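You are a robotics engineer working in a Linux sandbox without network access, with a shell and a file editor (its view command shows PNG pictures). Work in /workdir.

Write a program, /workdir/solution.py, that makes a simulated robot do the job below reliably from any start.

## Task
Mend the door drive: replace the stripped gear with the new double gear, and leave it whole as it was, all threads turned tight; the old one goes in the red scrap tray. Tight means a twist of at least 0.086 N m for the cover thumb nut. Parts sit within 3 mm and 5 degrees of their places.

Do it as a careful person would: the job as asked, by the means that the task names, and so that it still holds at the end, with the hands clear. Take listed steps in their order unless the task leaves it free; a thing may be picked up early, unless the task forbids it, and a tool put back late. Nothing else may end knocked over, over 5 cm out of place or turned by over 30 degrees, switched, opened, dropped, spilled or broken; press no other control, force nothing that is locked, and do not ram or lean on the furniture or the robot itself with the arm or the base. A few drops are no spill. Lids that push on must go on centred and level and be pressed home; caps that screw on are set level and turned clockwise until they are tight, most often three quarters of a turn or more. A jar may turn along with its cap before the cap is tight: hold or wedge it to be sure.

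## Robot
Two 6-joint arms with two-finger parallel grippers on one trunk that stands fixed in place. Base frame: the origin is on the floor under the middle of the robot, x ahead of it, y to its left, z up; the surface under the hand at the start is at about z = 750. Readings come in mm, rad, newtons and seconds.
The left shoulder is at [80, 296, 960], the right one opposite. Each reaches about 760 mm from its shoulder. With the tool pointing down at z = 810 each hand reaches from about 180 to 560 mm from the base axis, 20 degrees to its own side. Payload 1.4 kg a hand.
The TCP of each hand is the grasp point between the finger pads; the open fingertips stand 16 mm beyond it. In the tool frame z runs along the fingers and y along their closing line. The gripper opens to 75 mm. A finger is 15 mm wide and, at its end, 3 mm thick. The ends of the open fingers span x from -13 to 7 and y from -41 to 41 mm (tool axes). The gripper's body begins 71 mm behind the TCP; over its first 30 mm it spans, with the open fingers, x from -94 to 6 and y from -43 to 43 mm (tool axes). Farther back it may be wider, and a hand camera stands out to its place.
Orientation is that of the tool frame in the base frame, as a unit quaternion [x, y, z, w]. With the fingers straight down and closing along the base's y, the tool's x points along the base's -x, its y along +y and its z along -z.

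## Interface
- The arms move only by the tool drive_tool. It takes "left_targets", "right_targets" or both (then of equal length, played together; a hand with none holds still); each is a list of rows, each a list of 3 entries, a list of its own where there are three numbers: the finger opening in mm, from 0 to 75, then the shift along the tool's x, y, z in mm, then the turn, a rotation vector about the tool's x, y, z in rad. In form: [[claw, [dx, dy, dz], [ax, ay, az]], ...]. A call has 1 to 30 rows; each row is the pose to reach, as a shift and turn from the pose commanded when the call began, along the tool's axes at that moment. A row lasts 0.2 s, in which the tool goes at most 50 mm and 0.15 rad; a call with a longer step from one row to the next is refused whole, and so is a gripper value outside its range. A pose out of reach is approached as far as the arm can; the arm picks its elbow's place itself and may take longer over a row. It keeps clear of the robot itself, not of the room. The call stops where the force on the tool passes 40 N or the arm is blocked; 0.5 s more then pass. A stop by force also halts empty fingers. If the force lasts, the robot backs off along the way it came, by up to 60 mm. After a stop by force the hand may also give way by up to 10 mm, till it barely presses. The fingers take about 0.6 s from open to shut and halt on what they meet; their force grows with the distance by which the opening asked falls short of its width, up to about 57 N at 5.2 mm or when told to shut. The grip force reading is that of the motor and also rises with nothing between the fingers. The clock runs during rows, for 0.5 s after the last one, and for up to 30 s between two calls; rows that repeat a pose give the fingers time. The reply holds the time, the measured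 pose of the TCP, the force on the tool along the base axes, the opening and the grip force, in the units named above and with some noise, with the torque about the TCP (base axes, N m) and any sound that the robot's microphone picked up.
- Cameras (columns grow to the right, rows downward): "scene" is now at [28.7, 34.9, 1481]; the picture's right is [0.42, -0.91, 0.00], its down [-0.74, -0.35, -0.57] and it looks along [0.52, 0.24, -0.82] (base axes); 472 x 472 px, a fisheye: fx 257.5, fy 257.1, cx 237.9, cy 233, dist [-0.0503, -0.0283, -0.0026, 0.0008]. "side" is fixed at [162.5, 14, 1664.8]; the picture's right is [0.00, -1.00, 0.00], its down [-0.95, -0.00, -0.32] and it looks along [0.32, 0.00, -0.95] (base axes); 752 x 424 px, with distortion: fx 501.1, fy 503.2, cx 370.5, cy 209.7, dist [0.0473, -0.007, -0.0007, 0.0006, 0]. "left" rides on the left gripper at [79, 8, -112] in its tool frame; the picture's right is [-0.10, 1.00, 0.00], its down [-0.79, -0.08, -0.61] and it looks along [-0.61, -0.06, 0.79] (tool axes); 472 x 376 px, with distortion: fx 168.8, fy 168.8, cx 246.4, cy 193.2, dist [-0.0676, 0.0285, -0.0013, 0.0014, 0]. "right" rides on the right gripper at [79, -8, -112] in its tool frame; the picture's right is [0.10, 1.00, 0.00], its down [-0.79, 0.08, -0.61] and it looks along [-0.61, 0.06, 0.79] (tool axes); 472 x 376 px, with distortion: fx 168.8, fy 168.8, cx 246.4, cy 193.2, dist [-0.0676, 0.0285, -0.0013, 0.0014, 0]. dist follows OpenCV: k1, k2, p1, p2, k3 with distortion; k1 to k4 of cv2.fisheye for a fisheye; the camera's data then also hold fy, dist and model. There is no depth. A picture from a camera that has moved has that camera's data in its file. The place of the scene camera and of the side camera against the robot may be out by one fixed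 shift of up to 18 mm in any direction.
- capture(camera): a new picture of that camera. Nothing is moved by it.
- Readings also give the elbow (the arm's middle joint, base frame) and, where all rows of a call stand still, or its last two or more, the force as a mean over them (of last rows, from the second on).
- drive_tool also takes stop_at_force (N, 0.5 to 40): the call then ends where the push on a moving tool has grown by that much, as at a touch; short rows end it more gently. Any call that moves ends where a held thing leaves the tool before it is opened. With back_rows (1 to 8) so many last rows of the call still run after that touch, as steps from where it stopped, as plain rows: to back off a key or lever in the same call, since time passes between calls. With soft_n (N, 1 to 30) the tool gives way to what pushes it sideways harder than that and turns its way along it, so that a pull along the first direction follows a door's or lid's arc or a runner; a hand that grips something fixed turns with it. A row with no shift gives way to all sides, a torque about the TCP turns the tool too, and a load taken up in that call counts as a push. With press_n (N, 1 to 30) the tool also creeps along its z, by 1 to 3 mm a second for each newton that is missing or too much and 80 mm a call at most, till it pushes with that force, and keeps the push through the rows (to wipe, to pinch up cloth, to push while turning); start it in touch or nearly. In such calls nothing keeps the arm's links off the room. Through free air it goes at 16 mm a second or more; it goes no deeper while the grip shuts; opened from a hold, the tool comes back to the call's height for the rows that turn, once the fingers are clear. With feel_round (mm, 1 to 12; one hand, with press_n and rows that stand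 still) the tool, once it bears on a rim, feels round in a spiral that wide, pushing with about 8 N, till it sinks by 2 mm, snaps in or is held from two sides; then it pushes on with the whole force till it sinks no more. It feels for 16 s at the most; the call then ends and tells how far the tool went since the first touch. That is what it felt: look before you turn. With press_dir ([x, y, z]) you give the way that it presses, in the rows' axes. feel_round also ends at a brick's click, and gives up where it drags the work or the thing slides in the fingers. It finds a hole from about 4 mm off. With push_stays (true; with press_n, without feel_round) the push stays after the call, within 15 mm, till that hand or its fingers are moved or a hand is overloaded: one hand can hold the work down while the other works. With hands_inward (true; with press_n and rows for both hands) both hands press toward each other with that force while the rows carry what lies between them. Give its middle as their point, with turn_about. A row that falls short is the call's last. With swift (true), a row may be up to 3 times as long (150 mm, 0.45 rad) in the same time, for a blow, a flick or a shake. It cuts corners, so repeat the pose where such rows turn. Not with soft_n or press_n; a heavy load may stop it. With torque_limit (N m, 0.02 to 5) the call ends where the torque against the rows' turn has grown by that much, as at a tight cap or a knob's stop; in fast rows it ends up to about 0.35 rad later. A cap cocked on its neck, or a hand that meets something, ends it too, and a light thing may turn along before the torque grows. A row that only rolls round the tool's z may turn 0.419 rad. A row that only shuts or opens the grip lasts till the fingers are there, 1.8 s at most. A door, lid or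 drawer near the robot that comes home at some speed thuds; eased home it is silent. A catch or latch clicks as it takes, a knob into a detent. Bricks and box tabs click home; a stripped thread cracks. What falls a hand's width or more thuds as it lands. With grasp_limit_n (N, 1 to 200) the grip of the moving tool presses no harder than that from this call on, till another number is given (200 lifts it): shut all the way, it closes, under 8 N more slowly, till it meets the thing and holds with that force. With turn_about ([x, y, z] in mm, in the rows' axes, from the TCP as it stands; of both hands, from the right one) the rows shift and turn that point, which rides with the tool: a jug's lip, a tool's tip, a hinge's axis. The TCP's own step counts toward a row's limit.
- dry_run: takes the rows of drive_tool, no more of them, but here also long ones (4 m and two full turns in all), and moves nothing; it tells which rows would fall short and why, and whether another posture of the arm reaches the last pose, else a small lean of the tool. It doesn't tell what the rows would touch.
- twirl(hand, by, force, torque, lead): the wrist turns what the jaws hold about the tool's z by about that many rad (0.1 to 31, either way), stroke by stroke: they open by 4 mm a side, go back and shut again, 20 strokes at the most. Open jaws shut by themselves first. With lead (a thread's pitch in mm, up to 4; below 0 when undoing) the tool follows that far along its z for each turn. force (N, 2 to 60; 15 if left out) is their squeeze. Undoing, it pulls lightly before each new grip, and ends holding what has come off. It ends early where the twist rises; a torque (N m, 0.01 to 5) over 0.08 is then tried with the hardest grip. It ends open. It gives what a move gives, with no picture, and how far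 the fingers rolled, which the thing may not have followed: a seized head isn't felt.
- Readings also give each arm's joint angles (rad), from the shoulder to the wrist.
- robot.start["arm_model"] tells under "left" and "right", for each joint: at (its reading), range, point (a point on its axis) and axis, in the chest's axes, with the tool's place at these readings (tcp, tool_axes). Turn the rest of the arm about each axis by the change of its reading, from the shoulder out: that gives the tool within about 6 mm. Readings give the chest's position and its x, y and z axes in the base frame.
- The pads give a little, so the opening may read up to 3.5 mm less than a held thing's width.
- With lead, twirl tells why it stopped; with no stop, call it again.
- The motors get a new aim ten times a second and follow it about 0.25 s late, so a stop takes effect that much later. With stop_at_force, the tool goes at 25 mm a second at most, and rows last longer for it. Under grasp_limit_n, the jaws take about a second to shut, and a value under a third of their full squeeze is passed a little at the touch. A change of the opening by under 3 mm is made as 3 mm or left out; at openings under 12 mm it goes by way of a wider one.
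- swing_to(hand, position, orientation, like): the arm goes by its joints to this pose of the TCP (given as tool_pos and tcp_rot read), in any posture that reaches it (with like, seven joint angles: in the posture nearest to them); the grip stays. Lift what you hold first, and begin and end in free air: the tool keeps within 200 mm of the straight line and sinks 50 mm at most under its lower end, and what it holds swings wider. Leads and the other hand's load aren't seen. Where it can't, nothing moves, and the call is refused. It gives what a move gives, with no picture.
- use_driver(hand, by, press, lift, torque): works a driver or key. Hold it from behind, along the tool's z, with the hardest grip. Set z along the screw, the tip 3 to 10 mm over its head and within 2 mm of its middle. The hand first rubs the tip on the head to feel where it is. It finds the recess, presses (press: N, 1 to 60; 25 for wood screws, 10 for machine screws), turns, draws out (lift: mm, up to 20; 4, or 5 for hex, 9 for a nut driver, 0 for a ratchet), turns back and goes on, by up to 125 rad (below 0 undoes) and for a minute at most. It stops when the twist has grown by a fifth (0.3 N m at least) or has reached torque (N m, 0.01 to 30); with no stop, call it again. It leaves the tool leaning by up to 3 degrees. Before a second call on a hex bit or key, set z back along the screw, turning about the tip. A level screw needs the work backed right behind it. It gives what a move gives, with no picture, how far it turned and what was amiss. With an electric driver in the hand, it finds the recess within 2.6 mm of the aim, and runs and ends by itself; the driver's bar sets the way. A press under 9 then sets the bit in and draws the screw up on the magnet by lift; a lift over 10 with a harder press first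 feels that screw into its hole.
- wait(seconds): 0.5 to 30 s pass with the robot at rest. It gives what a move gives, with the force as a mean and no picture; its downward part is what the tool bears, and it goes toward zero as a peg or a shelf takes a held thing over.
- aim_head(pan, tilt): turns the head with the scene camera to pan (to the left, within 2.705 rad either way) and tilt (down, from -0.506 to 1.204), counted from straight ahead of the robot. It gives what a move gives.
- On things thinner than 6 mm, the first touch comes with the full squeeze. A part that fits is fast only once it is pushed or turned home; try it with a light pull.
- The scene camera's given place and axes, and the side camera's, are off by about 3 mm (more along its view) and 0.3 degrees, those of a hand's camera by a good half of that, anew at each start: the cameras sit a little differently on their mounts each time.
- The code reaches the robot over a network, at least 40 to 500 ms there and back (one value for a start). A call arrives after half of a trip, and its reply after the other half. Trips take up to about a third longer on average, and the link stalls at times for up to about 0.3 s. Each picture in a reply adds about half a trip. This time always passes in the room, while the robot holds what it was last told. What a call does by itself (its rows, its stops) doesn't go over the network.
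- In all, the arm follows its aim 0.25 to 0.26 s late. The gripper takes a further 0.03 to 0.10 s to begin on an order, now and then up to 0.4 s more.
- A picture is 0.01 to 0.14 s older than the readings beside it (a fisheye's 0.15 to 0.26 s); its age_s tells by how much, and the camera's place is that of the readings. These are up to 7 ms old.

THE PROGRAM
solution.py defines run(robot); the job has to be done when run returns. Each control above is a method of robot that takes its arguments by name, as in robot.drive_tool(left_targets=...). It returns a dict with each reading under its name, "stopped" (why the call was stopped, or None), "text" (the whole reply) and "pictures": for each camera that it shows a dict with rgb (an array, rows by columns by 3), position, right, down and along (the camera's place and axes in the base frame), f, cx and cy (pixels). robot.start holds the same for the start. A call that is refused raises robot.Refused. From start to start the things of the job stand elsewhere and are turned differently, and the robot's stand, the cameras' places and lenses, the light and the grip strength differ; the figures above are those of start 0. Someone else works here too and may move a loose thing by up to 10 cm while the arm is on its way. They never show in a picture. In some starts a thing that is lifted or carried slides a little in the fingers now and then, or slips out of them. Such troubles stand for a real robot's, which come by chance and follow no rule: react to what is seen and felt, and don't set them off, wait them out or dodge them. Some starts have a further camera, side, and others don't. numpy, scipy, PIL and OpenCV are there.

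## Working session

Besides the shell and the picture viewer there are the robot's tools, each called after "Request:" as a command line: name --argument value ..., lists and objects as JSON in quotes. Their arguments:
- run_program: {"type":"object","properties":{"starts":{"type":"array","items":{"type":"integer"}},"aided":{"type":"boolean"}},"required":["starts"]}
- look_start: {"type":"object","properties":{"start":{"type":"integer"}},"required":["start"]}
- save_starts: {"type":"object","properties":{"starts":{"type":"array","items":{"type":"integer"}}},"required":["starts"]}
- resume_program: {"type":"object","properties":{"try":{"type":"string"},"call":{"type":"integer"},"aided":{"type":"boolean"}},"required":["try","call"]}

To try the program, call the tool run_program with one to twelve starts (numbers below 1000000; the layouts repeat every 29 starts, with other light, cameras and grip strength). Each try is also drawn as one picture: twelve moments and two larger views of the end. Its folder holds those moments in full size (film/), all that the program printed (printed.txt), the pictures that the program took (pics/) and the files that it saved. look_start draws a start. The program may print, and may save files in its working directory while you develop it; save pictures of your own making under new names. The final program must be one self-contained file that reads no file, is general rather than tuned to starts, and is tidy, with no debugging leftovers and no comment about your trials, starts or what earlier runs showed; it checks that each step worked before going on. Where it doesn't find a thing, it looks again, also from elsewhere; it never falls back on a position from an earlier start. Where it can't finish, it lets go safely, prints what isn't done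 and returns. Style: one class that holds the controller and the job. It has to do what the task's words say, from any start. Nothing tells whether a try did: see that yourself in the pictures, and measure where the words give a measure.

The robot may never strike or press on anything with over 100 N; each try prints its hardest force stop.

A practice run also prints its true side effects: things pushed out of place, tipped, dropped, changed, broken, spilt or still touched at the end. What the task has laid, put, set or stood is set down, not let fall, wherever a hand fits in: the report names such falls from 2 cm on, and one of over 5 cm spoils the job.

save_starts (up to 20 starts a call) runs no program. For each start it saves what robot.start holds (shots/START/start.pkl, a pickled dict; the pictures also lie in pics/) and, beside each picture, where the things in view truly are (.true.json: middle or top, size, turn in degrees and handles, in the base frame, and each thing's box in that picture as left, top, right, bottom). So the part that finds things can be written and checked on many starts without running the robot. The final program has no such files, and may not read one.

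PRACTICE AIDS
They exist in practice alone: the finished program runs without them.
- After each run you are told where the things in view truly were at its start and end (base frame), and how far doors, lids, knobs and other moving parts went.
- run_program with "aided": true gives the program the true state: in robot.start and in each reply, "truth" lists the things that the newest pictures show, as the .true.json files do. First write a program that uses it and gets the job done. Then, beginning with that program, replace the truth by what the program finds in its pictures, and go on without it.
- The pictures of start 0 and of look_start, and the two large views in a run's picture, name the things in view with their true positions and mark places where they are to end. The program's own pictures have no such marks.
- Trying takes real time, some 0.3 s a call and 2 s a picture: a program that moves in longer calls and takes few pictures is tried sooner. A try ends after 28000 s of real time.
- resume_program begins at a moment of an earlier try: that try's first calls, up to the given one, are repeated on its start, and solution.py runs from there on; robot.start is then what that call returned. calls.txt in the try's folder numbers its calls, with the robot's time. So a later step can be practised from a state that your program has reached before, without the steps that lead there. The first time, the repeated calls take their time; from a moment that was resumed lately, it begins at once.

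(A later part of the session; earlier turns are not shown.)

Request:
run_program --starts '[113,90,107,105,96,97,88,89,95,106,109,115]' --aided true

```text
start 113: the program ran to its end; ended at 791 s after 417 calls; force stops 0; side effects: none; picture: runs/023_start113/film.png
truly, at the start (base frame, mm): double gear middle [439.0, 58.0, 770.0], turned -178.0 degrees; drive cover middle [515.0, 90.0, 808.0], turned -90.0 degrees; cover thumb nut middle [515.0, 90.0, 831.0], turned -90.0 degrees; red scrap tray top [547.0, -115.0, 762.0], turned -90.0 degrees; drive board middle [485.0, 90.0, 754.0], turned -90.0 degrees; door drive middle [515.0, 90.0, 796.0], turned -90.0 degrees; scrap tray middle [547.0, -115.0, 767.0], turned -90.0 degrees
truly, at the end (base frame, mm): double gear middle [515.0, 114.0, 806.0], turned -178.0 degrees; drive cover middle [515.0, 90.0, 808.0], turned -90.0 degrees; cover thumb nut middle [515.0, 89.0, 831.0], turned -98.0 degrees; stripped gear middle [539.0, -120.0, 774.0], turned -106.0 degrees; red scrap tray top [547.0, -115.0, 762.0], turned -90.0 degrees; drive board middle [485.0, 90.0, 754.0], turned -90.0 degrees; door drive middle [515.0, 89.0, 796.0], turned -90.0 degrees
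truly, parts that move: tester switch slides from 0 (shut) to 12 (open) mm: 0 at the start, 0 to 0 on the way, 0 at the end; battery lid turns from 0 (shut) to 115 (open) degrees: -0 at the start, -0 to -0 on the way, -0 at the end
Done: find the drive.
Done: take off the nut.
Done: take off the cover.
Done: take out the output gear.
Done: take out the stripped gear.
Done: fit the new gear.
Done: fit the output gear.
Done: fit the cover.
The nut took 6.0 turns, against 6.5 to undo it, and 0.13 N m.
Done: screw the nut tight.
Done: put the stripped gear in the tray.

start 90: the program ran to its end; ended at 792 s after 430 calls; force stops 0; side effects: none; picture: runs/023_start90/film.png
truly, at the start (base frame, mm): double gear middle [433.0, 180.0, 770.0], turned -63.0 degrees; drive cover middle [465.0, 40.0, 808.0], turned -90.0 degrees; cover thumb nut middle [465.0, 40.0, 831.0], turned -90.0 degrees; red scrap tray top [497.0, -165.0, 762.0], turned -90.0 degrees; door drive middle [465.0, 40.0, 796.0], turned -90.0 degrees; drive board middle [435.0, 40.0, 754.0], turned -90.0 degrees; scrap tray middle [497.0, -165.0, 767.0], turned -90.0 degrees; drive leaflet middle [690.0, 20.0, 886.0], turned -90.0 degrees
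truly, at the end (base frame, mm): double gear middle [460.0, 67.0, 806.0], turned -62.0 degrees; drive cover middle [460.0, 43.0, 808.0], turned -89.0 degrees; cover thumb nut middle [460.0, 42.0, 831.0], turned -78.0 degrees; stripped gear middle [487.0, -172.0, 774.0], turned -131.0 degrees; red scrap tray top [497.0, -165.0, 762.0], turned -90.0 degrees; scrap tray middle [497.0, -165.0, 767.0], turned -90.0 degrees; drive board middle [435.0, 40.0, 754.0], turned -90.0 degrees; door drive middle [460.0, 42.0, 796.0], turned -89.0 degrees
truly, parts that move: tester switch slides from 0 (shut) to 12 (open) mm: 0 at the start, 0 to 0 on the way, 0 at the end; battery lid turns from 0 (shut) to 115 (open) degrees: -0 at the start, -0 to -0 on the way, -0 at the end; tweezer leg turns from 0 (shut) to 2 (open) degrees: -0 at the start, -0 to -0 on the way, -0 at the end
Done: find the drive.
Done: take off the nut.
Done: take off the cover.
Done: take out the output gear.
Done: take out the stripped gear.
Done: fit the new gear.
Done: fit the output gear.
Done: fit the cover.
The nut took 6.1 turns, against 6.7 to undo it, and 0.17 N m.
Done: screw the nut tight.
Done: put the stripped gear in the tray.

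start 107: the program ran to its end; ended at 791 s after 465 calls; force stops 0; side effects: none; picture: runs/023_start107/film.png
truly, at the start (base frame, mm): double gear middle [204.0, 182.0, 770.0], turned 73.0 degrees; drive cover middle [371.0, 74.0, 808.0], turned -45.0 degrees; cover thumb nut middle [371.0, 74.0, 831.0], turned -45.0 degrees; red scrap tray top [539.0, -48.0, 762.0], turned -45.0 degrees; drive leaflet middle [544.0, 219.0, 886.0], turned -45.0 degrees; drive board middle [350.0, 53.0, 754.0], turned -45.0 degrees; door drive middle [371.0, 74.0, 796.0], turned -45.0 degrees; polish tin lid middle [279.0, 499.0, 766.0], turned -45.0 degrees; polish tin middle [279.0, 499.0, 759.0], turned -45.0 degrees; console screw bag middle [487.0, 469.0, 755.0]; scrap tray middle [539.0, -48.0, 767.0], turned -45.0 degrees; craft mat middle [636.0, 283.0, 751.0], turned -45.0 degrees; lamp tester middle [152.0, 533.0, 764.0], turned -45.0 degrees; tweezer leg middle [478.0, 567.0, 756.0], turned to -0.0 degrees (shut 0.0, open 2.0); tweezers middle [489.0, 577.0, 751.0], turned 42.0 degrees; screwdriver middle [547.0, 489.0, 762.0], turned -6.0 degrees
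truly, at the end (base frame, mm): double gear middle [350.0, 95.0, 806.0], turned 82.0 degrees; drive cover middle [368.0, 78.0, 808.0], turned -45.0 degrees; cover thumb nut middle [368.0, 77.0, 831.0], turned -174.0 degrees; stripped gear middle [534.0, -51.0, 774.0], turned -52.0 degrees; red scrap tray top [539.0, -48.0, 762.0], turned -45.0 degrees; polish tin lid middle [279.0, 499.0, 766.0], turned -45.0 degrees; polish tin middle [279.0, 499.0, 759.0], turned -45.0 degrees; lamp tester middle [152.0, 533.0, 764.0], turned -45.0 degrees; battery lid middle [130.0, 545.0, 773.0], turned to -0.0 degrees (shut 0.0, open 115.0); drive leaflet middle [544.0, 219.0, 886.0], turned -45.0 degrees; door drive middle [368.0, 77.0, 796.0], turned -45.0 degrees; model bonnet middle [33.0, 605.0, 754.0], turned -45.0 degrees; turntable plate middle [283.0, 686.0, 780.0], turned to 0.0 degrees (shut 0.0, open 360.0); turntable middle [274.0, 677.0, 763.0], turned -45.0 degrees; drive board middle [350.0, 53.0, 754.0], turned -45.0 degrees; rechargeable cell middle [116.0, 698.0, 757.0], turned -45.0 degrees
truly, parts that move: tweezer leg turns from 0 (shut) to 2 (open) degrees: -0 at the start, -0 to -0 on the way, -0 at the end; bit case lid turns from 0 (shut) to 125 (open) degrees: -0 at the start, -0 to -0 on the way, -0 at the end; turntable plate turns from 0 (shut) to 360 (open) degrees: 0 at the start, 0 to 0 on the way, 0 at the end; battery lid turns from 0 (shut) to 115 (open) degrees: -0 at the start, -0 to -0 on the way, -0 at the end
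Done: find the drive.
Done: take off the nut.
Done: take off the cover.
Done: take out the output gear.
Done: take out the stripped gear.
Done: fit the new gear.
Done: fit the output gear.
Done: fit the cover.
The nut took 6.1 turns, against 6.0 to undo it, and 0.11 N m.
Done: screw the nut tight.
Done: put the stripped gear in the tray.

start 105: the program ran to its end; ended at 808 s after 399 calls; force stops 0; side effects: none; picture: runs/023_start105/film.png
truly, at the start (base frame, mm): double gear middle [542.0, 173.0, 770.0], turned 164.0 degrees; drive cover middle [477.0, 110.0, 808.0], turned -45.0 degrees; cover thumb nut middle [477.0, 110.0, 831.0], turned -45.0 degrees; red scrap tray top [645.0, -13.0, 762.0], turned -45.0 degrees; drive board middle [456.0, 88.0, 754.0], turned -45.0 degrees; door drive middle [477.0, 110.0, 796.0], turned -45.0 degrees; drive leaflet middle [650.0, 254.0, 886.0], turned -45.0 degrees; scrap tray middle [645.0, -13.0, 767.0], turned -45.0 degrees
truly, at the end (base frame, mm): double gear middle [450.0, 129.0, 806.0], turned 165.0 degrees; drive cover middle [468.0, 112.0, 808.0], turned -43.0 degrees; cover thumb nut middle [468.0, 111.0, 831.0], turned 6.0 degrees; stripped gear middle [643.0, -18.0, 774.0], turned -88.0 degrees; red scrap tray top [645.0, -13.0, 762.0], turned -45.0 degrees; battery lid middle [236.0, 580.0, 773.0], turned to -0.0 degrees (shut 0.0, open 115.0); lamp tester middle [258.0, 569.0, 764.0], turned -45.0 degrees; polish tin lid middle [385.0, 534.0, 766.0], turned -45.0 degrees; polish tin middle [385.0, 534.0, 759.0], turned -45.0 degrees; model bonnet middle [139.0, 641.0, 754.0], turned -45.0 degrees; door drive middle [468.0, 111.0, 796.0], turned -43.0 degrees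; rechargeable cell middle [222.0, 733.0, 757.0], turned -45.0 degrees; drive board middle [456.0, 88.0, 754.0], turned -45.0 degrees; model roof panel middle [82.0, 717.0, 758.0], turned -45.0 degrees; turntable plate middle [389.0, 721.0, 780.0], turned to 0.0 degrees (shut 0.0, open 360.0); rechargeable cell middle [208.0, 747.0, 757.0], turned -45.0 degrees
truly, parts that move: tester switch slides from 0 (shut) to 12 (open) mm: 0 at the start, 0 to 0 on the way, 0 at the end; battery lid turns from 0 (shut) to 115 (open) degrees: -0 at the start, -0 to -0 on the way, -0 at the end; turntable plate turns from 0 (shut) to 360 (open) degrees: 0 at the start, 0 to 0 on the way, 0 at the end
Done: find the drive.
Done: take off the nut.
Done: take off the cover.
Done: take out the output gear.
Done: take out the stripped gear.
Done: fit the new gear.
Done: fit the output gear.
Done: fit the cover.
The nut took 6.1 turns, against 6.7 to undo it, and 0.14 N m.
Done: screw the nut tight.
Done: put the stripped gear in the tray.

start 96: the program ran to its end; ended at 762 s after 403 calls; force stops 0; side effects: none; picture: runs/023_start96/film.png
truly, at the start (base frame, mm): double gear middle [348.0, 51.0, 770.0], turned 151.0 degrees; drive cover middle [442.0, 74.0, 808.0], turned -45.0 degrees; cover thumb nut middle [442.0, 74.0, 831.0], turned -45.0 degrees; red scrap tray top [610.0, -48.0, 762.0], turned -45.0 degrees; door drive middle [442.0, 74.0, 796.0], turned -45.0 degrees; drive board middle [421.0, 53.0, 754.0], turned -45.0 degrees; drive leaflet middle [615.0, 219.0, 886.0], turned -45.0 degrees; polish tin lid middle [350.0, 499.0, 766.0], turned -45.0 degrees; scrap tray middle [610.0, -48.0, 767.0], turned -45.0 degrees;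 polish tin middle [350.0, 499.0, 759.0], turned -45.0 degrees
truly, at the end (base frame, mm): double gear middle [422.0, 93.0, 806.0], turned 150.0 degrees; drive cover middle [439.0, 76.0, 808.0], turned -45.0 degrees; cover thumb nut middle [440.0, 76.0, 831.0], turned -179.0 degrees; stripped gear middle [601.0, -56.0, 774.0], turned -81.0 degrees; red scrap tray top [611.0, -47.0, 762.0], turned -45.0 degrees; lamp tester middle [222.0, 533.0, 764.0], turned -45.0 degrees; battery lid middle [201.0, 545.0, 773.0], turned to -0.0 degrees (shut 0.0, open 115.0); polish tin lid middle [350.0, 499.0, 766.0], turned -45.0 degrees; polish tin middle [350.0, 499.0, 759.0], turned -45.0 degrees; model bonnet middle [103.0, 605.0, 754.0], turned -45.0 degrees; turntable key middle [303.0, 636.0, 767.0], slid to -0.0 (shut 0.0, open 2.0); turntable plate middle [354.0, 686.0, 780.0], turned to 0.0 degrees (shut 0.0, open 360.0); rechargeable cell middle [186.0, 698.0, 757.0], turned -45.0 degrees; turntable middle [344.0, 677.0, 763.0], turned -45.0 degrees; door drive middle [440.0, 76.0, 796.0], turned -45.0 degrees; rechargeable cell middle [172.0, 712.0, 757.0], turned -45.0 degrees
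truly, parts that move: battery lid turns from 0 (shut) to 115 (open) degrees: -0 at the start, -0 to -0 on the way, -0 at the end; turntable key slides from 0 (shut) to 2 (open) mm: -0 at the start, -0 to -0 on the way, -0 at the end; turntable plate turns from 0 (shut) to 360 (open) degrees: 0 at the start, 0 to 0 on the way, 0 at the end; bit case lid turns from 0 (shut) to 125 (open) degrees: -0 at the start, -0 to -0 on the way, -0 at the end
Done: find the drive.
Done: take off the nut.
Done: take off the cover.
Done: take out the output gear.
Done: take out the stripped gear.
Done: fit the new gear.
Done: fit the output gear.
Done: fit the cover.
The nut took 6.1 turns, against 6.0 to undo it, and 0.13 N m.
Done: screw the nut tight.
Done: put the stripped gear in the tray.

start 97: the program ran to its end; ended at 843 s after 435 calls; force stops 0; side effects: none; picture: runs/023_start97/film.png
truly, at the start (base frame, mm): double gear middle [330.0, -10.0, 770.0], turned 168.0 degrees; drive cover middle [407.0, 39.0, 808.0], turned -45.0 degrees; cover thumb nut middle [407.0, 39.0, 831.0], turned -45.0 degrees; red scrap tray top [574.0, -83.0, 762.0], turned -45.0 degrees; door drive middle [407.0, 39.0, 796.0], turned -45.0 degrees; drive board middle [385.0, 18.0, 754.0], turned -45.0 degrees; drive leaflet middle [580.0, 184.0, 886.0], turned -45.0 degrees; polish tin lid middle [315.0, 463.0, 766.0], turned -45.0 degrees; polish tin middle [315.0, 463.0, 759.0], turned -45.0 degrees; scrap tray middle [574.0, -83.0, 767.0], turned -45.0 degrees; tester switch middle [186.0, 474.0, 777.0], slid to 0.0 (shut 0.0, open 12.0); lamp tester middle [187.0, 498.0, 764.0], turned -45.0 degrees; craft mat middle [672.0, 247.0, 751.0], turned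 -45.0 degrees; battery lid middle [165.0, 510.0, 773.0], turned to -0.0 degrees (shut 0.0, open 115.0)
truly, at the end (base frame, mm): double gear middle [382.0, 60.0, 806.0], turned 168.0 degrees; drive cover middle [400.0, 43.0, 808.0], turned -45.0 degrees; cover thumb nut middle [400.0, 43.0, 831.0], turned 172.0 degrees; stripped gear middle [567.0, -84.0, 774.0], turned -91.0 degrees; red scrap tray top [574.0, -83.0, 762.0], turned -45.0 degrees; tester switch middle [186.0, 474.0, 777.0], slid to 0.0 (shut 0.0, open 12.0); polish tin lid middle [315.0, 463.0, 766.0], turned -45.0 degrees; polish tin middle [315.0, 463.0, 759.0], turned -45.0 degrees; lamp tester middle [187.0, 498.0, 764.0], turned -45.0 degrees; battery lid middle [165.0, 510.0, 773.0], turned to -0.0 degrees (shut 0.0, open 115.0); turntable plate middle [318.0, 651.0, 780.0], turned to 0.0 degrees (shut 0.0, open 360.0); turntable middle [309.0, 641.0, 763.0], turned -45.0 degrees; rechargeable cell middle [151.0, 662.0, 757.0], turned -45.0 degrees; bit case lid middle [479.0, 569.0, 768.0], turned to -0.0 degrees (shut 0.0, open 125.0); rechargeable cell middle [137.0, 676.0, 757.0], turned -45.0 degrees; lid middle [112.0, 701.0, 792.0], turned -45.0 degrees
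truly, parts that move: tester switch slides from 0 (shut) to 12 (open) mm: 0 at the start, 0 to 0 on the way, 0 at the end; battery lid turns from 0 (shut) to 115 (open) degrees: -0 at the start, -0 to -0 on the way, -0 at the end; turntable plate turns from 0 (shut) to 360 (open) degrees: 0 at the start, 0 to 0 on the way, 0 at the end; bit case lid turns from 0 (shut) to 125 (open) degrees: -0 at the start, -0 to -0 on the way, -0 at the end; tweezer leg turns from 0 (shut) to 2 (open) degrees: -0 at the start, -0 to -0 on the way, -0 at the end
Done: find the drive.
Done: take off the nut.
Done: take off the cover.
Done: take out the output gear.
Done: take out the stripped gear.
Done: fit the new gear.
Done: fit the output gear.
Done: fit the cover.
The nut took 6.1 turns, against 6.0 to undo it, and 0.12 N m.
Done: screw the nut tight.
Done: put the stripped gear in the tray.

start 88: the program ran to its end; ended at 946 s after 531 calls; force stops 0; side effects: none; picture: runs/023_start88/film.png
truly, at the start (base frame, mm): double gear middle [273.0, 297.0, 770.0], turned -85.0 degrees; drive cover middle [371.0, 74.0, 808.0], turned -45.0 degrees; cover thumb nut middle [371.0, 74.0, 831.0], turned -45.0 degrees; red scrap tray top [539.0, -48.0, 762.0], turned -45.0 degrees; door drive middle [371.0, 74.0, 796.0], turned -45.0 degrees; drive board middle [350.0, 53.0, 754.0], turned -45.0 degrees; drive leaflet middle [544.0, 219.0, 886.0], turned -45.0 degrees; polish tin lid middle [279.0, 499.0, 766.0], turned -45.0 degrees; polish tin middle [279.0, 499.0, 759.0], turned -45.0 degrees; scrap tray middle [539.0, -48.0, 767.0], turned -45.0 degrees; lamp tester middle [152.0, 533.0, 764.0], turned -45.0 degrees; craft mat middle [636.0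, 283.0, 751.0], turned -45.0 degrees; tweezer leg middle [478.0, 567.0, 756.0], turned to -0.0 degrees (shut 0.0, open 2.0); tweezers middle [489.0, 577.0, 751.0], turned 42.0 degrees; screwdriver middle [547.0, 489.0, 762.0], turned -6.0 degrees; bit case lid middle [444.0, 604.0, 768.0], turned to -0.0 degrees (shut 0.0, open 125.0)
truly, at the end (base frame, mm): double gear middle [351.0, 94.0, 806.0], turned -72.0 degrees; drive cover middle [368.0, 77.0, 808.0], turned -45.0 degrees; cover thumb nut middle [368.0, 76.0, 831.0], turned -108.0 degrees; stripped gear middle [532.0, -52.0, 774.0], turned -81.0 degrees; red scrap tray top [539.0, -48.0, 762.0], turned -45.0 degrees; polish tin lid middle [279.0, 499.0, 766.0], turned -45.0 degrees; polish tin middle [279.0, 499.0, 759.0], turned -45.0 degrees; lamp tester middle [152.0, 533.0, 764.0], turned -45.0 degrees; battery lid middle [130.0, 545.0, 773.0], turned to -0.0 degrees (shut 0.0, open 115.0); turntable key middle [233.0, 636.0, 767.0], slid to -0.0 (shut 0.0, open 2.0); drive leaflet middle [544.0, 219.0, 886.0], turned -45.0 degrees; model bonnet middle [33.0, 605.0, 754.0], turned -45.0 degrees; turntable plate middle [283.0, 686.0, 780.0], turned to 0.0 degrees (shut 0.0, open 360.0); door drive middle [368.0, 76.0, 796.0], turned -45.0 degrees; bit case lid middle [444.0, 604.0, 768.0], turned to -0.0 degrees (shut 0.0, open 125.0); turntable middle [274.0, 677.0, 763.0], turned -45.0 degrees
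truly, parts that move: tweezer leg turns from 0 (shut) to 2 (open) degrees: -0 at the start, -0 to -0 on the way, -0 at the end; bit case lid turns from 0 (shut) to 125 (open) degrees: -0 at the start, -0 to -0 on the way, -0 at the end; turntable key slides from 0 (shut) to 2 (open) mm: -0 at the start, -0 to -0 on the way, -0 at the end; turntable plate turns from 0 (shut) to 360 (open) degrees: 0 at the start, 0 to 0 on the way, 0 at the end; battery lid turns from 0 (shut) to 115 (open) degrees: -0 at the start, -0 to -0 on the way, -0 at the end; tester switch slides from 0 (shut) to 12 (open) mm: 0 at the start, 0 to 0 on the way, 0 at the end
Done: find the drive.
Done: take off the nut.
Done: take off the cover.
Done: take out the output gear.
Done: take out the stripped gear.
Done: fit the new gear.
Done: fit the output gear.
Done: fit the cover.
The nut took 6.2 turns, against 6.0 to undo it, and 0.16 N m.
Done: screw the nut tight.
Done: put the stripped gear in the tray.

start 89: the program ran to its end; ended at 847 s after 528 calls; force stops 0; side effects: none; picture: runs/023_start89/film.png
truly, at the start (base frame, mm): double gear middle [254.0, 217.0, 770.0], turned 170.0 degrees; drive cover middle [371.0, 74.0, 808.0], turned -45.0 degrees; cover thumb nut middle [371.0, 74.0, 831.0], turned -45.0 degrees; red scrap tray top [539.0, -48.0, 762.0], turned -45.0 degrees; drive leaflet middle [544.0, 219.0, 886.0], turned -45.0 degrees; drive board middle [350.0, 53.0, 754.0], turned -45.0 degrees; door drive middle [371.0, 74.0, 796.0], turned -45.0 degrees; polish tin lid middle [279.0, 499.0, 766.0], turned -45.0 degrees; polish tin middle [279.0, 499.0, 759.0], turned -45.0 degrees; scrap tray middle [539.0, -48.0, 767.0], turned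 -45.0 degrees; craft mat middle [636.0, 283.0, 751.0], turned -45.0 degrees; tester switch middle [150.0, 510.0, 777.0], slid to 0.0 (shut 0.0, open 12.0); lamp tester middle [151.0, 533.0, 764.0], turned -45.0 degrees; screwdriver middle [547.0, 489.0, 762.0], turned -6.0 degrees; tweezer leg middle [478.0, 567.0, 756.0], turned to -0.0 degrees (shut 0.0, open 2.0); tweezers middle [489.0, 577.0, 751.0], turned 42.0 degrees
truly, at the end (base frame, mm): double gear middle [351.0, 96.0, 806.0], turned -166.0 degrees; drive cover middle [368.0, 78.0, 808.0], turned -46.0 degrees; cover thumb nut middle [368.0, 78.0, 831.0], turned 139.0 degrees; stripped gear middle [534.0, -49.0, 774.0], turned -52.0 degrees; red scrap tray top [539.0, -48.0, 762.0], turned -45.0 degrees; polish tin lid middle [279.0, 499.0, 766.0], turned -45.0 degrees; tester switch middle [150.0, 510.0, 777.0], slid to 0.0 (shut 0.0, open 12.0); polish tin middle [279.0, 499.0, 759.0], turned -45.0 degrees; lamp tester middle [151.0, 533.0, 764.0], turned -45.0 degrees; battery lid middle [130.0, 545.0, 773.0], turned to -0.0 degrees (shut 0.0, open 115.0); turntable key middle [232.0, 636.0, 767.0], slid to -0.0 (shut 0.0, open 2.0); drive leaflet middle [544.0, 219.0, 886.0], turned -45.0 degrees; door drive middle [368.0, 78.0, 796.0], turned -46.0 degrees; model bonnet middle [32.0, 605.0, 754.0], turned -45.0 degrees; turntable plate middle [283.0, 686.0, 780.0], turned to 0.0 degrees (shut 0.0, open 360.0); turntable middle [273.0, 677.0, 763.0], turned -45.0 degrees
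truly, parts that move: tester switch slides from 0 (shut) to 12 (open) mm: 0 at the start, 0 to 0 on the way, 0 at the end; tweezer leg turns from 0 (shut) to 2 (open) degrees: -0 at the start, -0 to -0 on the way, -0 at the end; battery lid turns from 0 (shut) to 115 (open) degrees: -0 at the start, -0 to -0 on the way, -0 at the end; turntable key slides from 0 (shut) to 2 (open) mm: -0 at the start, -0 to -0 on the way, -0 at the end; turntable plate turns from 0 (shut) to 360 (open) degrees: 0 at the start, 0 to 0 on the way, 0 at the end; bit case lid turns from 0 (shut) to 125 (open) degrees: -0 at the start, -0 to -0 on the way, -0 at the end
Done: find the drive.
Done: take off the nut.
Done: take off the cover.
Done: take out the output gear.
Done: take out the stripped gear.
Done: fit the new gear.
Done: fit the output gear.
Done: fit the cover.
The nut took 6.4 turns, against 6.0 to undo it, and 0.25 N m.
Done: screw the nut tight.
Done: put the stripped gear in the tray.

start 95: the program ran to its end; ended at 786 s after 386 calls; force stops 0; side effects: none; picture: runs/023_start95/film.png
truly, at the start (base frame, mm): double gear middle [272.0, 195.0, 770.0], turned 149.0 degrees; drive cover middle [371.0, 74.0, 808.0], turned -45.0 degrees; cover thumb nut middle [371.0, 74.0, 831.0], turned -45.0 degrees; red scrap tray top [539.0, -48.0, 762.0], turned -45.0 degrees; door drive middle [371.0, 74.0, 796.0], turned -45.0 degrees; drive board middle [350.0, 53.0, 754.0], turned -45.0 degrees; drive leaflet middle [544.0, 219.0, 886.0], turned -45.0 degrees; scrap tray middle [539.0, -48.0, 767.0], turned -45.0 degrees; polish tin lid middle [279.0, 499.0, 766.0], turned -45.0 degrees; polish tin middle [279.0, 499.0, 759.0], turned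 -45.0 degrees; craft mat middle [636.0, 283.0, 751.0], turned -45.0 degrees; lamp tester middle [152.0, 533.0, 764.0], turned -45.0 degrees
truly, at the end (base frame, mm): double gear middle [349.0, 95.0, 806.0], turned 160.0 degrees; drive cover middle [367.0, 77.0, 808.0], turned -45.0 degrees; cover thumb nut middle [367.0, 78.0, 831.0], turned -172.0 degrees; stripped gear middle [535.0, -52.0, 774.0], turned -54.0 degrees; red scrap tray top [539.0, -48.0, 762.0], turned -45.0 degrees; polish tin lid middle [279.0, 499.0, 766.0], turned -45.0 degrees; tester switch middle [151.0, 510.0, 777.0], slid to 0.0 (shut 0.0, open 12.0); polish tin middle [279.0, 499.0, 759.0], turned -45.0 degrees; lamp tester middle [152.0, 533.0, 764.0], turned -45.0 degrees; battery lid middle [130.0, 545.0, 773.0], turned to -0.0 degrees (shut 0.0, open 115.0); turntable key middle [233.0, 636.0, 767.0], slid to -0.0 (shut 0.0, open 2.0); drive leaflet middle [544.0, 219.0, 886.0], turned -45.0 degrees; door drive middle [367.0, 78.0, 796.0], turned -45.0 degrees; turntable plate middle [283.0, 686.0, 780.0], turned to 0.0 degrees (shut 0.0, open 360.0); bit case lid middle [444.0, 604.0, 768.0], turned to -0.0 degrees (shut 0.0, open 125.0); turntable middle [274.0, 677.0, 763.0], turned -45.0 degrees
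truly, parts that move: battery lid turns from 0 (shut) to 115 (open) degrees: -0 at the start, -0 to -0 on the way, -0 at the end; turntable key slides from 0 (shut) to 2 (open) mm: -0 at the start, -0 to -0 on the way, -0 at the end; turntable plate turns from 0 (shut) to 360 (open) degrees: 0 at the start, 0 to 0 on the way, 0 at the end; bit case lid turns from 0 (shut) to 125 (open) degrees: -0 at the start, -0 to -0 on the way, -0 at the end; tweezer leg turns from 0 (shut) to 2 (open) degrees: -0 at the start, -0 to -0 on the way, -0 at the end; tester switch slides from 0 (shut) to 12 (open) mm: 0 at the start, 0 to 0 on the way, 0 at the end
Done: find the drive.
Done: take off the nut.
Done: take off the cover.
Done: take out the output gear.
Done: take out the stripped gear.
Done: fit the new gear.
Done: fit the output gear.
Done: fit the cover.
The nut took 6.2 turns, against 6.0 to undo it, and 0.14 N m.
Done: screw the nut tight.
Done: put the stripped gear in the tray.

start 106: the program ran to its end; ended at 816 s after 421 calls; force stops 0; side effects: none; picture: runs/023_start106/film.png
truly, at the start (base frame, mm): double gear middle [412.0, 202.0, 770.0], turned 9.0 degrees; drive cover middle [415.0, -10.0, 808.0], turned -90.0 degrees; cover thumb nut middle [415.0, -10.0, 831.0], turned -90.0 degrees; red scrap tray top [447.0, -215.0, 762.0], turned -90.0 degrees; door drive middle [415.0, -10.0, 796.0], turned -90.0 degrees; drive board middle [385.0, -10.0, 754.0], turned -90.0 degrees; scrap tray middle [447.0, -215.0, 767.0], turned -90.0 degrees; drive leaflet middle [640.0, -30.0, 886.0], turned -90.0 degrees
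truly, at the end (base frame, mm): double gear middle [411.0, 16.0, 806.0], turned 5.0 degrees; drive cover middle [411.0, -8.0, 808.0], turned -90.0 degrees; cover thumb nut middle [411.0, -8.0, 831.0], turned 98.0 degrees; stripped gear middle [438.0, -219.0, 774.0], turned -133.0 degrees; red scrap tray top [447.0, -215.0, 762.0], turned -90.0 degrees; scrap tray middle [447.0, -215.0, 767.0], turned -90.0 degrees; tester switch middle [567.0, 454.0, 777.0], slid to 0.0 (shut 0.0, open 12.0); battery lid middle [577.0, 493.0, 773.0], turned to -0.0 degrees (shut 0.0, open 115.0); lamp tester middle [584.0, 470.0, 764.0], turned -90.0 degrees; drive board middle [385.0, -10.0, 754.0], turned -90.0 degrees; door drive middle [411.0, -8.0, 796.0], turned -90.0 degrees
truly, parts that move: tester switch slides from 0 (shut) to 12 (open) mm: 0 at the start, 0 to 0 on the way, 0 at the end; battery lid turns from 0 (shut) to 115 (open) degrees: -0 at the start, -0 to -0 on the way, -0 at the end; turntable key slides from 0 (shut) to 2 (open) mm: -0 at the start, -0 to -0 on the way, -0 at the end
Done: find the drive.
Done: take off the nut.
Done: take off the cover.
Done: take out the output gear.
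Done: take out the stripped gear.
Done: fit the new gear.
Done: fit the output gear.
Done: fit the cover.
The nut took 6.1 turns, against 6.0 to undo it, and 0.14 N m.
Done: screw the nut tight.
Done: put the stripped gear in the tray.

start 109: the program ran to its end; ended at 766 s after 437 calls; force stops 1, the hardest at 40 N; side effects: none; picture: runs/023_start109/film.png
truly, at the start (base frame, mm): double gear middle [431.0, 218.0, 770.0], turned 25.0 degrees; drive cover middle [415.0, -10.0, 808.0], turned -90.0 degrees; cover thumb nut middle [415.0, -10.0, 831.0], turned -90.0 degrees; red scrap tray top [447.0, -215.0, 762.0], turned -90.0 degrees; scrap tray middle [447.0, -215.0, 767.0], turned -90.0 degrees; door drive middle [415.0, -10.0, 796.0], turned -90.0 degrees; drive board middle [385.0, -10.0, 754.0], turned -90.0 degrees; drive leaflet middle [640.0, -30.0, 886.0], turned -90.0 degrees
truly, at the end (base frame, mm): double gear middle [414.0, 16.0, 806.0], turned 25.0 degrees; drive cover middle [415.0, -9.0, 808.0], turned -90.0 degrees; cover thumb nut middle [415.0, -9.0, 831.0], turned 96.0 degrees; stripped gear middle [439.0, -217.0, 774.0], turned -136.0 degrees; red scrap tray top [447.0, -215.0, 762.0], turned -90.0 degrees; scrap tray middle [447.0, -215.0, 767.0], turned -90.0 degrees; battery lid middle [577.0, 493.0, 773.0], turned to -0.0 degrees (shut 0.0, open 115.0); lamp tester middle [584.0, 470.0, 764.0], turned -90.0 degrees; drive board middle [385.0, -10.0, 754.0], turned -90.0 degrees
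truly, parts that move: battery lid turns from 0 (shut) to 115 (open) degrees: -0 at the start, -0 to -0 on the way, -0 at the end; tester switch slides from 0 (shut) to 12 (open) mm: 0 at the start, 0 to 0 on the way, 0 at the end
Done: find the drive.
Done: take off the nut.
Done: take off the cover.
Done: take out the output gear.
Done: take out the stripped gear.
Done: fit the new gear.
Done: fit the output gear.
Done: fit the cover.
The nut took 6.1 turns, against 6.0 to undo it, and 0.20 N m.
Done: screw the nut tight.
Done: put the stripped gear in the tray.

start 115: the program ran to its end; ended at 770 s after 395 calls; force stops 0; side effects: none; picture: runs/023_start115/film.png
truly, at the start (base frame, mm): double gear middle [302.0, 135.0, 770.0], turned -163.0 degrees; drive cover middle [442.0, 74.0, 808.0], turned -45.0 degrees; cover thumb nut middle [442.0, 74.0, 831.0], turned -45.0 degrees; red scrap tray top [610.0, -48.0, 762.0], turned -45.0 degrees; drive board middle [421.0, 53.0, 754.0], turned -45.0 degrees; door drive middle [442.0, 74.0, 796.0], turned -45.0 degrees; drive leaflet middle [615.0, 219.0, 886.0], turned -45.0 degrees; polish tin lid middle [350.0, 499.0, 766.0], turned -45.0 degrees; polish tin middle [350.0, 499.0, 759.0], turned -45.0 degrees; tester switch middle [221.0, 510.0, 777.0], slid to 0.0 (shut 0.0, open 12.0); lamp tester middle [222.0, 533.0, 764.0], turned -45.0 degrees; battery lid middle [201.0, 545.0, 773.0], turned to -0.0 degrees (shut 0.0, open 115.0); scrap tray middle [610.0, -48.0, 767.0], turned -45.0 degrees
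truly, at the end (base frame, mm): double gear middle [420.0, 95.0, 806.0], turned -162.0 degrees; drive cover middle [437.0, 77.0, 808.0], turned -45.0 degrees; cover thumb nut middle [438.0, 77.0, 831.0], turned -175.0 degrees; stripped gear middle [596.0, -55.0, 774.0], turned -80.0 degrees; red scrap tray top [610.0, -48.0, 762.0], turned -45.0 degrees; lamp tester middle [222.0, 533.0, 764.0], turned -45.0 degrees; battery lid middle [201.0, 545.0, 773.0], turned to -0.0 degrees (shut 0.0, open 115.0); polish tin lid middle [350.0, 499.0, 766.0], turned -45.0 degrees; polish tin middle [350.0, 499.0, 759.0], turned -45.0 degrees; model bonnet middle [103.0, 605.0, 754.0], turned -45.0 degrees; turntable plate middle [354.0, 686.0, 780.0], turned to 0.0 degrees (shut 0.0, open 360.0); rechargeable cell middle [186.0, 698.0, 757.0], turned -45.0 degrees; turntable middle [344.0, 677.0, 763.0], turned -45.0 degrees; rechargeable cell middle [172.0, 712.0, 757.0], turned -45.0 degrees; door drive middle [438.0, 77.0, 796.0], turned -45.0 degrees; lid middle [148.0, 736.0, 792.0], turned -45.0 degrees
truly, parts that move: tester switch slides from 0 (shut) to 12 (open) mm: 0 at the start, 0 to 0 on the way, 0 at the end; battery lid turns from 0 (shut) to 115 (open) degrees: -0 at the start, -0 to -0 on the way, -0 at the end; turntable key slides from 0 (shut) to 2 (open) mm: -0 at the start, -0 to -0 on the way, -0 at the end; turntable plate turns from 0 (shut) to 360 (open) degrees: 0 at the start, 0 to 0 on the way, 0 at the end; tweezer leg turns from 0 (shut) to 2 (open) degrees: -0 at the start, -0 to -0 on the way, -0 at the end; bit case lid turns from 0 (shut) to 125 (open) degrees: -0 at the start, -0 to -0 on the way, -0 at the end
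Done: find the drive.
Done: take off the nut.
Done: take off the cover.
Done: take out the output gear.
Done: take out the stripped gear.
Done: fit the new gear.
Done: fit the output gear.
Done: fit the cover.
The nut took 6.1 turns, against 6.0 to undo it, and 0.14 N m.
Done: screw the nut tight.
Done: put the stripped gear in the tray.
```

```bash
cd /workdir; for s in 113 90 107 105 96 97 88 89 95 106 109 115; do echo "--- $s $(grep -c LOST runs/023_start$s/log.txt) lost; $(grep -E "thread_on" runs/023_start$s/log.txt | sed -E 's/.*\| ([a-z ]+) est.*/\1/' | uniq -c | tr -s ' \n' ' '); home $(grep -E " work_home " runs/023_start$s/log.txt | sed -E 's/.*\| ([a-z ]+) est.*/\1/' | uniq -c | tr -s ' \n' ' '); gauges $(grep gauge runs/023_start$s/log.txt | sed -E 's/.*\[ *[-0-9.]+ +[-0-9.]+ +([-0-9.]+) *\]/\1/' | tr '\n' ' '); tight $(grep 'tighten' runs/023_start$s/log.txt | awk '{printf "%.2f ", $NF}')"; grep -E "^=====|STOP|TEXT" runs/023_start$s/log.txt | grep -v "stopped in row.*torque" | sed -E 's/ +/ /g' | cut -c1-150 | awk '/=====/{h=$0;next}{print "      " substr(h,7,14) ":" $0}' | head -4; done
```

```text
--- 113 0 lost;  5 new gear 5 output gear 5 cover 9 nut ; home  1 new gear 1 output gear 1 cover ; gauges 1.6 -0.9 0.3 -0.2 ; tight 0.15 0.13 
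--- 90 0 lost;  5 new gear 5 output gear 6 cover 4 nut ; home  1 new gear 2 output gear 7 cover ; gauges 1.2 0.2 0.2 -2.6 ; tight -0.07 0.17 0.17 
--- 107 2 lost;  6 new gear 5 output gear 5 cover 4 nut ; home  1 new gear 2 output gear 3 cover ; gauges 1.1 -0.5 0.1 -0.2 ; tight -0.03 -0.03 0.11 0.17 
--- 105 1 lost;  5 new gear 6 output gear 4 cover 4 nut ; home  1 new gear 3 output gear 1 cover ; gauges -2.8 -1.5 -0.7 0.7 ; tight 0.16 0.14 
--- 96 0 lost;  5 new gear 6 output gear 5 cover 6 nut ; home  1 new gear 2 output gear 3 cover ; gauges 2.1 -1.2 0.4 1.2 ; tight 0.13 0.19 
--- 97 0 lost;  4 new gear 7 output gear 6 cover 6 nut ; home  1 new gear 3 output gear 2 cover ; gauges 0.1 0.5 -0.6 -1.5 ; tight 0.12 0.15 
--- 88 0 lost;  4 new gear 5 output gear 4 cover 5 nut ; home  1 new gear 3 output gear 3 cover ; gauges 0.1 0.3 -0.2 -2.4 ; tight -0.05 -0.06 -0.03 -0.06 -0.05 0.09 -0.00 0.16 0.24 
--- 89 0 lost;  6 new gear 8 output gear 12 cover 5 nut ; home  1 new gear 2 output gear 3 cover ; gauges 1. -0.7 -4.4 -2.1 ; tight -0.05 0.03 0.14 0.10 -0.00 0.06 0.30 0.25 
--- 95 0 lost;  5 new gear 5 output gear 4 cover 8 nut ; home  1 new gear 2 output gear 3 cover ; gauges 0.4 0.5 0. -0.7 ; tight 0.16 0.14 
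--- 106 0 lost;  6 new gear 7 output gear 9 cover 5 nut ; home  1 new gear 5 output gear 4 cover ; gauges 1. 0.5 0. -1.7 ; tight 0.14 0.19 
--- 109 0 lost;  6 new gear 7 output gear 5 cover 4 nut ; home  1 new gear 2 output gear 1 cover ; gauges 0.4 -0.4 0.1 -0.2 ; tight 0.02 0.02 0.20 0.21 
      fit the output: STOP 213 stopped in row 5 (left hand): the force on the tool passed its limit at 40 N (the readings are from after the stop); the commanded pose is n
--- 115 0 lost;  5 new gear 5 output gear 4 cover 5 nut ; home  1 new gear 2 output gear 3 cover ; gauges -0.3 0.8 -0.3 -1. ; tight 0.14 0.20 
```

```bash
cd /workdir; for s in 89 88; do echo "-- $s"; sed -n '/== screw the nut/,/== put the/p' runs/023_start$s/log.txt | grep -E "turn |tighten|STOP|grasp" | sed -E 's/ +/ /g; s/\| D.*//; s/ G .*\| nut est/ est/; s/stopped in row//' | cut -c1-120 | tail -52; done
```

```text
-- 89
 STOP 362  14 (left hand): the torque grew by the amount asked; the commanded pose is now the measured one
 turn 2.04>-1.46 got 0.40 tw -0.076 lag [0. 0. 0. 0. 0. 0.] op 17.0 rise 0.0 turns 0.22
 turn 0.40>0.30 got 0.31 tw -0.029 lag [ -0. -1.7 10.5 -7.1 -0.8 -15.5] op 16.6 rise 0.0 turns 0.20
 turn 0.31>0.21 got 0.22 tw 0.065 lag [ -0.5 11.6 11.2 -6.6 -5.5 -22.8] op 16.6 rise 0.0 turns 0.19
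 turn 0.22>0.12 got 0.13 tw 0.016 lag [ -0.1 13.7 11.3 -1.3 -3. -19. ] op 16.6 rise 0.0 turns 0.18
 turn 0.13>0.03 got 0.03 tw 0.047 lag [ 1.3 16.4 9.2 9.8 0.7 -14.7] op 17.0 rise 0.0 turns 0.16
 tighten (np.float64(0.06),) -0.04801555463173843
383 655s grasp est [-1.6 29.8 67. ] 0.1 true [-4.2 29.7 67.5] -45 tilt 0 
 STOP 384  6 (left hand): the torque grew by the amount asked; the commanded pose is now the measured one
 turn 2.05>-1.46 got 1.36 tw -0.052 lag [0. 0. 0. 0. 0. 0.] op 17.0 rise 0.0 turns 0.05
 turn 1.36>1.26 got 1.28 tw 0.069 lag [ -0.1 -12.1 10.8 -10.6 -3.8 -26.2] op 17.0 rise 0.0 turns 0.04
 turn 1.28>1.18 got 1.20 tw 0.097 lag [ -0.1 -12. 11.8 -12.5 -0.1 -25.8] op 17.0 rise 0.0 turns 0.03
 turn 1.20>1.10 got 1.12 tw 0.092 lag [ 4.5 -8.2 6.1 -5.9 -0.1 -26. ] op 17.0 rise 0.0 turns 0.01
 turn 1.12>1.02 got 1.04 tw 0.155 lag [ 1.9 -7.8 6.6 -7.6 -4.5 -39.3] op 17.0 rise 0.0 turns 0.00
 tighten (np.float64(0.06),) 0.02992518541895625
405 684s grasp est [-1.7 29.9 67. ] 0.0 true [-4.2 29.7 66.5] -102 tilt 0 
 STOP 406  3 (left hand): the torque grew by the amount asked; the commanded pose is now the measured one
 turn 2.05>-1.46 got 1.96 tw -0.063 lag [0. 0. 0. 0. 0. 0.] op 16.3 rise 0.0 turns -0.01
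 turn 1.96>1.86 got 1.89 tw 0.180 lag [ 1.1 -16.6 18.2 -22.6 2.9 -37.7] op 16.0 rise 0.0 turns -0.02
 turn 1.88>1.78 got 1.82 tw 0.229 lag [ -1.9 -17.1 18.8 -22.5 0.9 -41.1] op 16.0 rise 0.0 turns -0.03
 tighten (np.float64(0.06),) 0.1447950559851642
419 699s grasp est [-1.6 29.9 67. ] -0.0 true [-4.2 29.7 66.5] -112 tilt 0 
 turn 2.05>1.95 got 1.97 tw 0.150 lag [ 0.4 -16.8 19.6 -23.9 -1.1 -37.3] op 16.6 rise 0.0 turns -0.04
 turn 1.97>1.87 got 1.90 tw 0.114 lag [ -3.9 -15.2 17.2 -20.4 -4.2 -30.9] op 16.3 rise 0.0 turns -0.06
 turn 1.89>1.79 got 1.82 tw 0.183 lag [ -1.6 -17.2 20.2 -24.7 -7. -40.9] op 16.3 rise 0.0 turns -0.07
 turn 1.82>1.72 got 1.76 tw 0.245 lag [ -4.3 -15.8 17.5 -23.2 -13.6 -46.1] op 16.0 rise 0.0 turns -0.08
 tighten (np.float64(0.06),) 0.09961590967686901
440 724s grasp est [-1.6 30. 67. ] 0.0 true [-4.2 29.7 66.5] -116 tilt 0 
 STOP 441  7 (left hand): the torque grew by the amount asked; the commanded pose is now the measured one
 turn 2.05>-1.46 got 1.32 tw -0.087 lag [0. 0. 0. 0. 0. 0.] op 16.3 rise 0.0 turns -0.19
 turn 1.32>1.22 got 1.24 tw 0.037 lag [ 0.2 -8. 5.7 -2.9 -7.9 -25.2] op 16.3 rise 0.0 turns -0.21
 turn 1.24>1.14 got 1.16 tw 0.059 lag [ 3.7 -11. 10.7 -8.3 -7.5 -36.5] op 16.3 rise 0.0 turns -0.22
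 turn 1.16>1.06 got 1.08 tw 0.096 lag [ 0.6 -12.3 13. -9.2 -6.4 -29.3] op 16.0 rise 0.0 turns -0.23
 turn 1.08>0.98 got 1.01 tw 0.063 lag [ 1.6 -12.6 12.3 -8.8 -10.7 -37. ] op 16.0 rise 0.0 turns -0.24
 tighten (np.float64(0.06),) -0.00016446466727723652
464 753s grasp est [-1.6 30.2 67. ] -0.1 true [-4.2 29.7 66.5] -158 tilt 0 
 STOP 465  3 (left hand): the torque grew by the amount asked; the commanded pose is now the measured one
 turn 2.04>-1.46 got 1.95 tw -0.073 lag [0. 0. 0. 0. 0. 0.] op 17.0 rise 0.0 turns -0.26
 turn 1.95>1.85 got 1.87 tw 0.126 lag [ -0.5 -11.4 8.6 -10.7 5.4 -32.6] op 17.0 rise 0.0 turns -0.27
 turn 1.87>1.77 got 1.80 tw 0.121 lag [ -2.2 -9.8 6.2 -7.5 6.8 -29.8] op 17.0 rise 0.0 turns -0.28
 turn 1.80>1.70 got 1.72 tw 0.155 lag [ 2.3 -13.7 12.9 -15.6 5.3 -37.5] op 17.0 rise 0.0 turns -0.29
 turn 1.72>1.62 got 1.65 tw 0.229 lag [ -3. -14.2 13.4 -17. -1.9 -36.7] op 17.0 rise 0.0 turns -0.30
 tighten (np.float64(0.06),) 0.05754279265614137
486 778s grasp est [-1.5 30.4 67. ] -0.8 true [-4.9 30.4 66.5] -175 tilt 0 
 STOP 487  3 (left hand): the torque grew by the amount asked; the commanded pose is now the measured one
 turn 2.05>-1.46 got 1.98 tw -0.072 lag [0. 0. 0. 0. 0. 0.] op 16.3 rise 0.0 turns -0.31
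 turn 1.98>1.88 got 1.93 tw 0.380 lag [ 3.2 -14.5 15.7 -24.6 3.5 -56. ] op 16.0 rise 0.0 turns -0.32
 tighten (np.float64(0.06),) 0.29930689650971637
496 789s grasp est [-1.4 30.5 67. ] -0.9 true [-4.9 30.4 66.5] -176 tilt 0 
 turn 2.05>1.95 got 1.99 tw 0.241 lag [ -0.1 -13.2 13.4 -19.4 8.3 -42.7] op 16.3 rise 0.0 turns -0.33
 turn 1.99>1.89 got 1.94 tw 0.363 lag [ 0.8 -12.7 13.2 -20.6 10.3 -55.5] op 16.3 rise 0.0 turns -0.34
 tighten (np.float64(0.06),) 0.24702919616026103
-- 88
 turn 0.95>0.85 got 0.86 tw -0.007 lag [ -2.4 -12.7 10.5 -6.6 -3.3 -22.2] op 16.3 rise 0.2 turns 0.64
 turn 0.86>0.76 got 0.77 tw -0.004 lag [ -1.1 0.7 12.1 -7.5 -0.5 -20.1] op 16.3 rise 0.2 turns 0.63
 tighten (np.float64(0.06738847113282243),) -0.06325466138430724
376 707s grasp est [ 0.4 29.1 67.2] 0.0 true [-3.5 29. 67.5] -174 tilt 0 
 STOP 377  15 (left hand): the torque grew by the amount asked; the commanded pose is now the measured one
 turn 2.05>-1.46 got 0.33 tw -0.065 lag [0. 0. 0. 0. 0. 0.] op 16.6 rise 0.0 turns 0.35
 turn 0.33>0.23 got 0.25 tw 0.025 lag [ -2. 13.2 -1.9 -10.2 -1.1 -24.4] op 16.3 rise 0.0 turns 0.34
 turn 0.25>0.15 got 0.17 tw 0.036 lag [ -1.4 -3.1 15.5 -11.6 -1.2 -28. ] op 16.3 rise 0.0 turns 0.33
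 turn 0.17>0.07 got 0.08 tw 0.027 lag [ -2.3 -9.5 8.5 -2.1 -3.9 -29.7] op 16.3 rise 0.0 turns 0.31
 turn 0.08>-0.02 got 0.00 tw 0.032 lag [ -0.6 16.3 5.2 9.6 -2.2 -27.4] op 16.3 rise 0.0 turns 0.30
 tighten (np.float64(0.06738847113282243),) -0.03452775889755306
398 744s grasp est [ 0.4 29.2 67. ] 0.0 true [-3.5 29. 67.5] 71 tilt 0 
 STOP 399  10 (left hand): the torque grew by the amount asked; the commanded pose is now the measured one
 turn 2.05>-1.46 got 1.00 tw -0.060 lag [0. 0. 0. 0. 0. 0.] op 16.8 rise 0.0 turns 0.13
 turn 1.00>0.90 got 0.91 tw -0.043 lag [ -2. -1.4 11.1 -7. 0.1 -15.5] op 16.8 rise 0.0 turns 0.12
 turn 0.91>0.81 got 0.82 tw 0.041 lag [ -2.2 0.1 10.9 -6.7 -2.6 -23.6] op 16.8 rise 0.0 turns 0.10
 turn 0.82>0.72 got 0.73 tw 0.033 lag [ -3.2 1.6 13.7 -9.5 -2.8 -18.4] op 16.8 rise 0.0 turns 0.09
 turn 0.73>0.63 got 0.64 tw -0.018 lag [ -1.7 -7.6 4.3 1.4 -1.5 -18.2] op 16.8 rise 0.0 turns 0.08
 tighten (np.float64(0.06738847113282243),) -0.05807919337126863
420 777s grasp est [ 0.4 29.2 67. ] 0.0 true [-3.5 29. 67.5] -8 tilt 0 
 STOP 421  5 (left hand): the torque grew by the amount asked; the commanded pose is now the measured one
 turn 2.04>-1.46 got 1.69 tw -0.149 lag [0. 0. 0. 0. 0. 0.] op 17.0 rise 0.0 turns 0.02
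 turn 1.69>1.59 got 1.61 tw 0.061 lag [ 1.7 -11.9 9.9 -9.3 -5.9 -31. ] op 16.8 rise 0.0 turns 0.01
 turn 1.60>1.50 got 1.53 tw 0.063 lag [ 1.1 -13. 11.3 -9.5 -4.5 -26.9] op 16.8 rise 0.0 turns -0.00
 turn 1.52>1.42 got 1.44 tw 0.022 lag [ 2.5 -11.5 8.7 -6.1 -4.2 -24.9] op 16.8 rise 0.0 turns -0.02
 turn 1.44>1.34 got 1.36 tw -0.011 lag [ 0. -10.9 11. -8.3 -3.1 -23.5] op 16.8 rise 0.0 turns -0.03
 tighten (np.float64(0.06738847113282243),) -0.05377377594427622
442 808s grasp est [ 0.4 29.2 67. ] 0.0 true [-3.5 29. 66.5] -46 tilt 0 
 STOP 443  3 (left hand): the torque grew by the amount asked; the commanded pose is now the measured one
 turn 2.05>-1.46 got 1.96 tw -0.130 lag [0. 0. 0. 0. 0. 0.] op 16.8 rise 0.0 turns -0.04
 turn 1.96>1.86 got 1.89 tw 0.130 lag [ 2.7 -14. 13.1 -12.3 2.7 -32.6] op 16.3 rise 0.0 turns -0.06
 turn 1.88>1.78 got 1.81 tw 0.148 lag [ 2.3 -15.8 15.7 -15.2 -1.7 -33.6] op 16.3 rise 0.0 turns -0.07
 turn 1.81>1.71 got 1.74 tw 0.203 lag [ 0.8 -18.4 19.3 -19.3 -7.9 -39.8] op 16.3 rise 0.0 turns -0.08
 turn 1.74>1.64 got 1.68 tw 0.183 lag [ -0.3 -18.7 20.3 -21.3 -7.5 -41.1] op 16.1 rise 0.0 turns -0.09
 tighten (np.float64(0.06738847113282243),) 0.08533308849614163
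464 836s grasp est [ 0.4 29.3 67. ] -0.0 true [-3.5 29. 66.5] -49 tilt 0 
 STOP 465  3 (left hand): the torque grew by the amount asked; the commanded pose is now the measured one
 turn 2.05>-1.46 got 1.99 tw -0.068 lag [0. 0. 0. 0. 0. 0.] op 16.8 rise 0.0 turns -0.10
 turn 1.99>1.89 got 1.92 tw 0.218 lag [ 4. -15. 15.3 -16.2 10.7 -36.3] op 16.8 rise 0.0 turns -0.11
 turn 1.92>1.82 got 1.86 tw 0.247 lag [ 0.9 -13.4 12.2 -15.1 6.7 -45.1] op 16.8 rise 0.0 turns -0.12
 turn 1.85>1.75 got 1.78 tw 0.170 lag [ -1.9 -15.3 14.7 -14.5 5.8 -34.4] op 16.6 rise 0.0 turns -0.13
 turn 1.78>1.68 got 1.70 tw 0.091 lag [ 0.3 -18. 18.1 -17.8 -0.5 -32.4] op 16.3 rise 0.0 turns -0.14
 tighten (np.float64(0.06738847113282243),) -0.0005699925203902362
486 864s grasp est [ 0.4 29.3 67. ] -0.0 true [-3.5 29. 66.5] -52 tilt 0 
 STOP 487  2 (left hand): the torque grew by the amount asked; the commanded pose is now the measured one
 turn 2.05>-1.46 got 2.02 tw -0.051 lag [0. 0. 0. 0. 0. 0.] op 16.8 rise 0.0 turns -0.15
 turn 2.02>1.92 got 1.95 tw 0.279 lag [ 3.2 -18.9 21.5 -24.1 7.1 -41.9] op 16.8 rise 0.0 turns -0.16
 turn 1.95>1.85 got 1.88 tw 0.256 lag [ 2.6 -16.1 16.8 -18.8 6.5 -44.3] op 16.8 rise 0.0 turns -0.17
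 tighten (np.float64(0.06738847113282243),) 0.16211821992502856
500 882s grasp est [ 0.4 29.4 67. ] -0.0 true [-3.5 29. 66.5] -59 tilt 0 
 turn 2.05>1.95 got 1.98 tw 0.391 lag [ 1.3 -16.6 17.3 -19.6 6.7 -46.8] op 16.3 rise 0.0 turns -0.18
 tighten (np.float64(0.06738847113282243),) 0.2370819468551289
```

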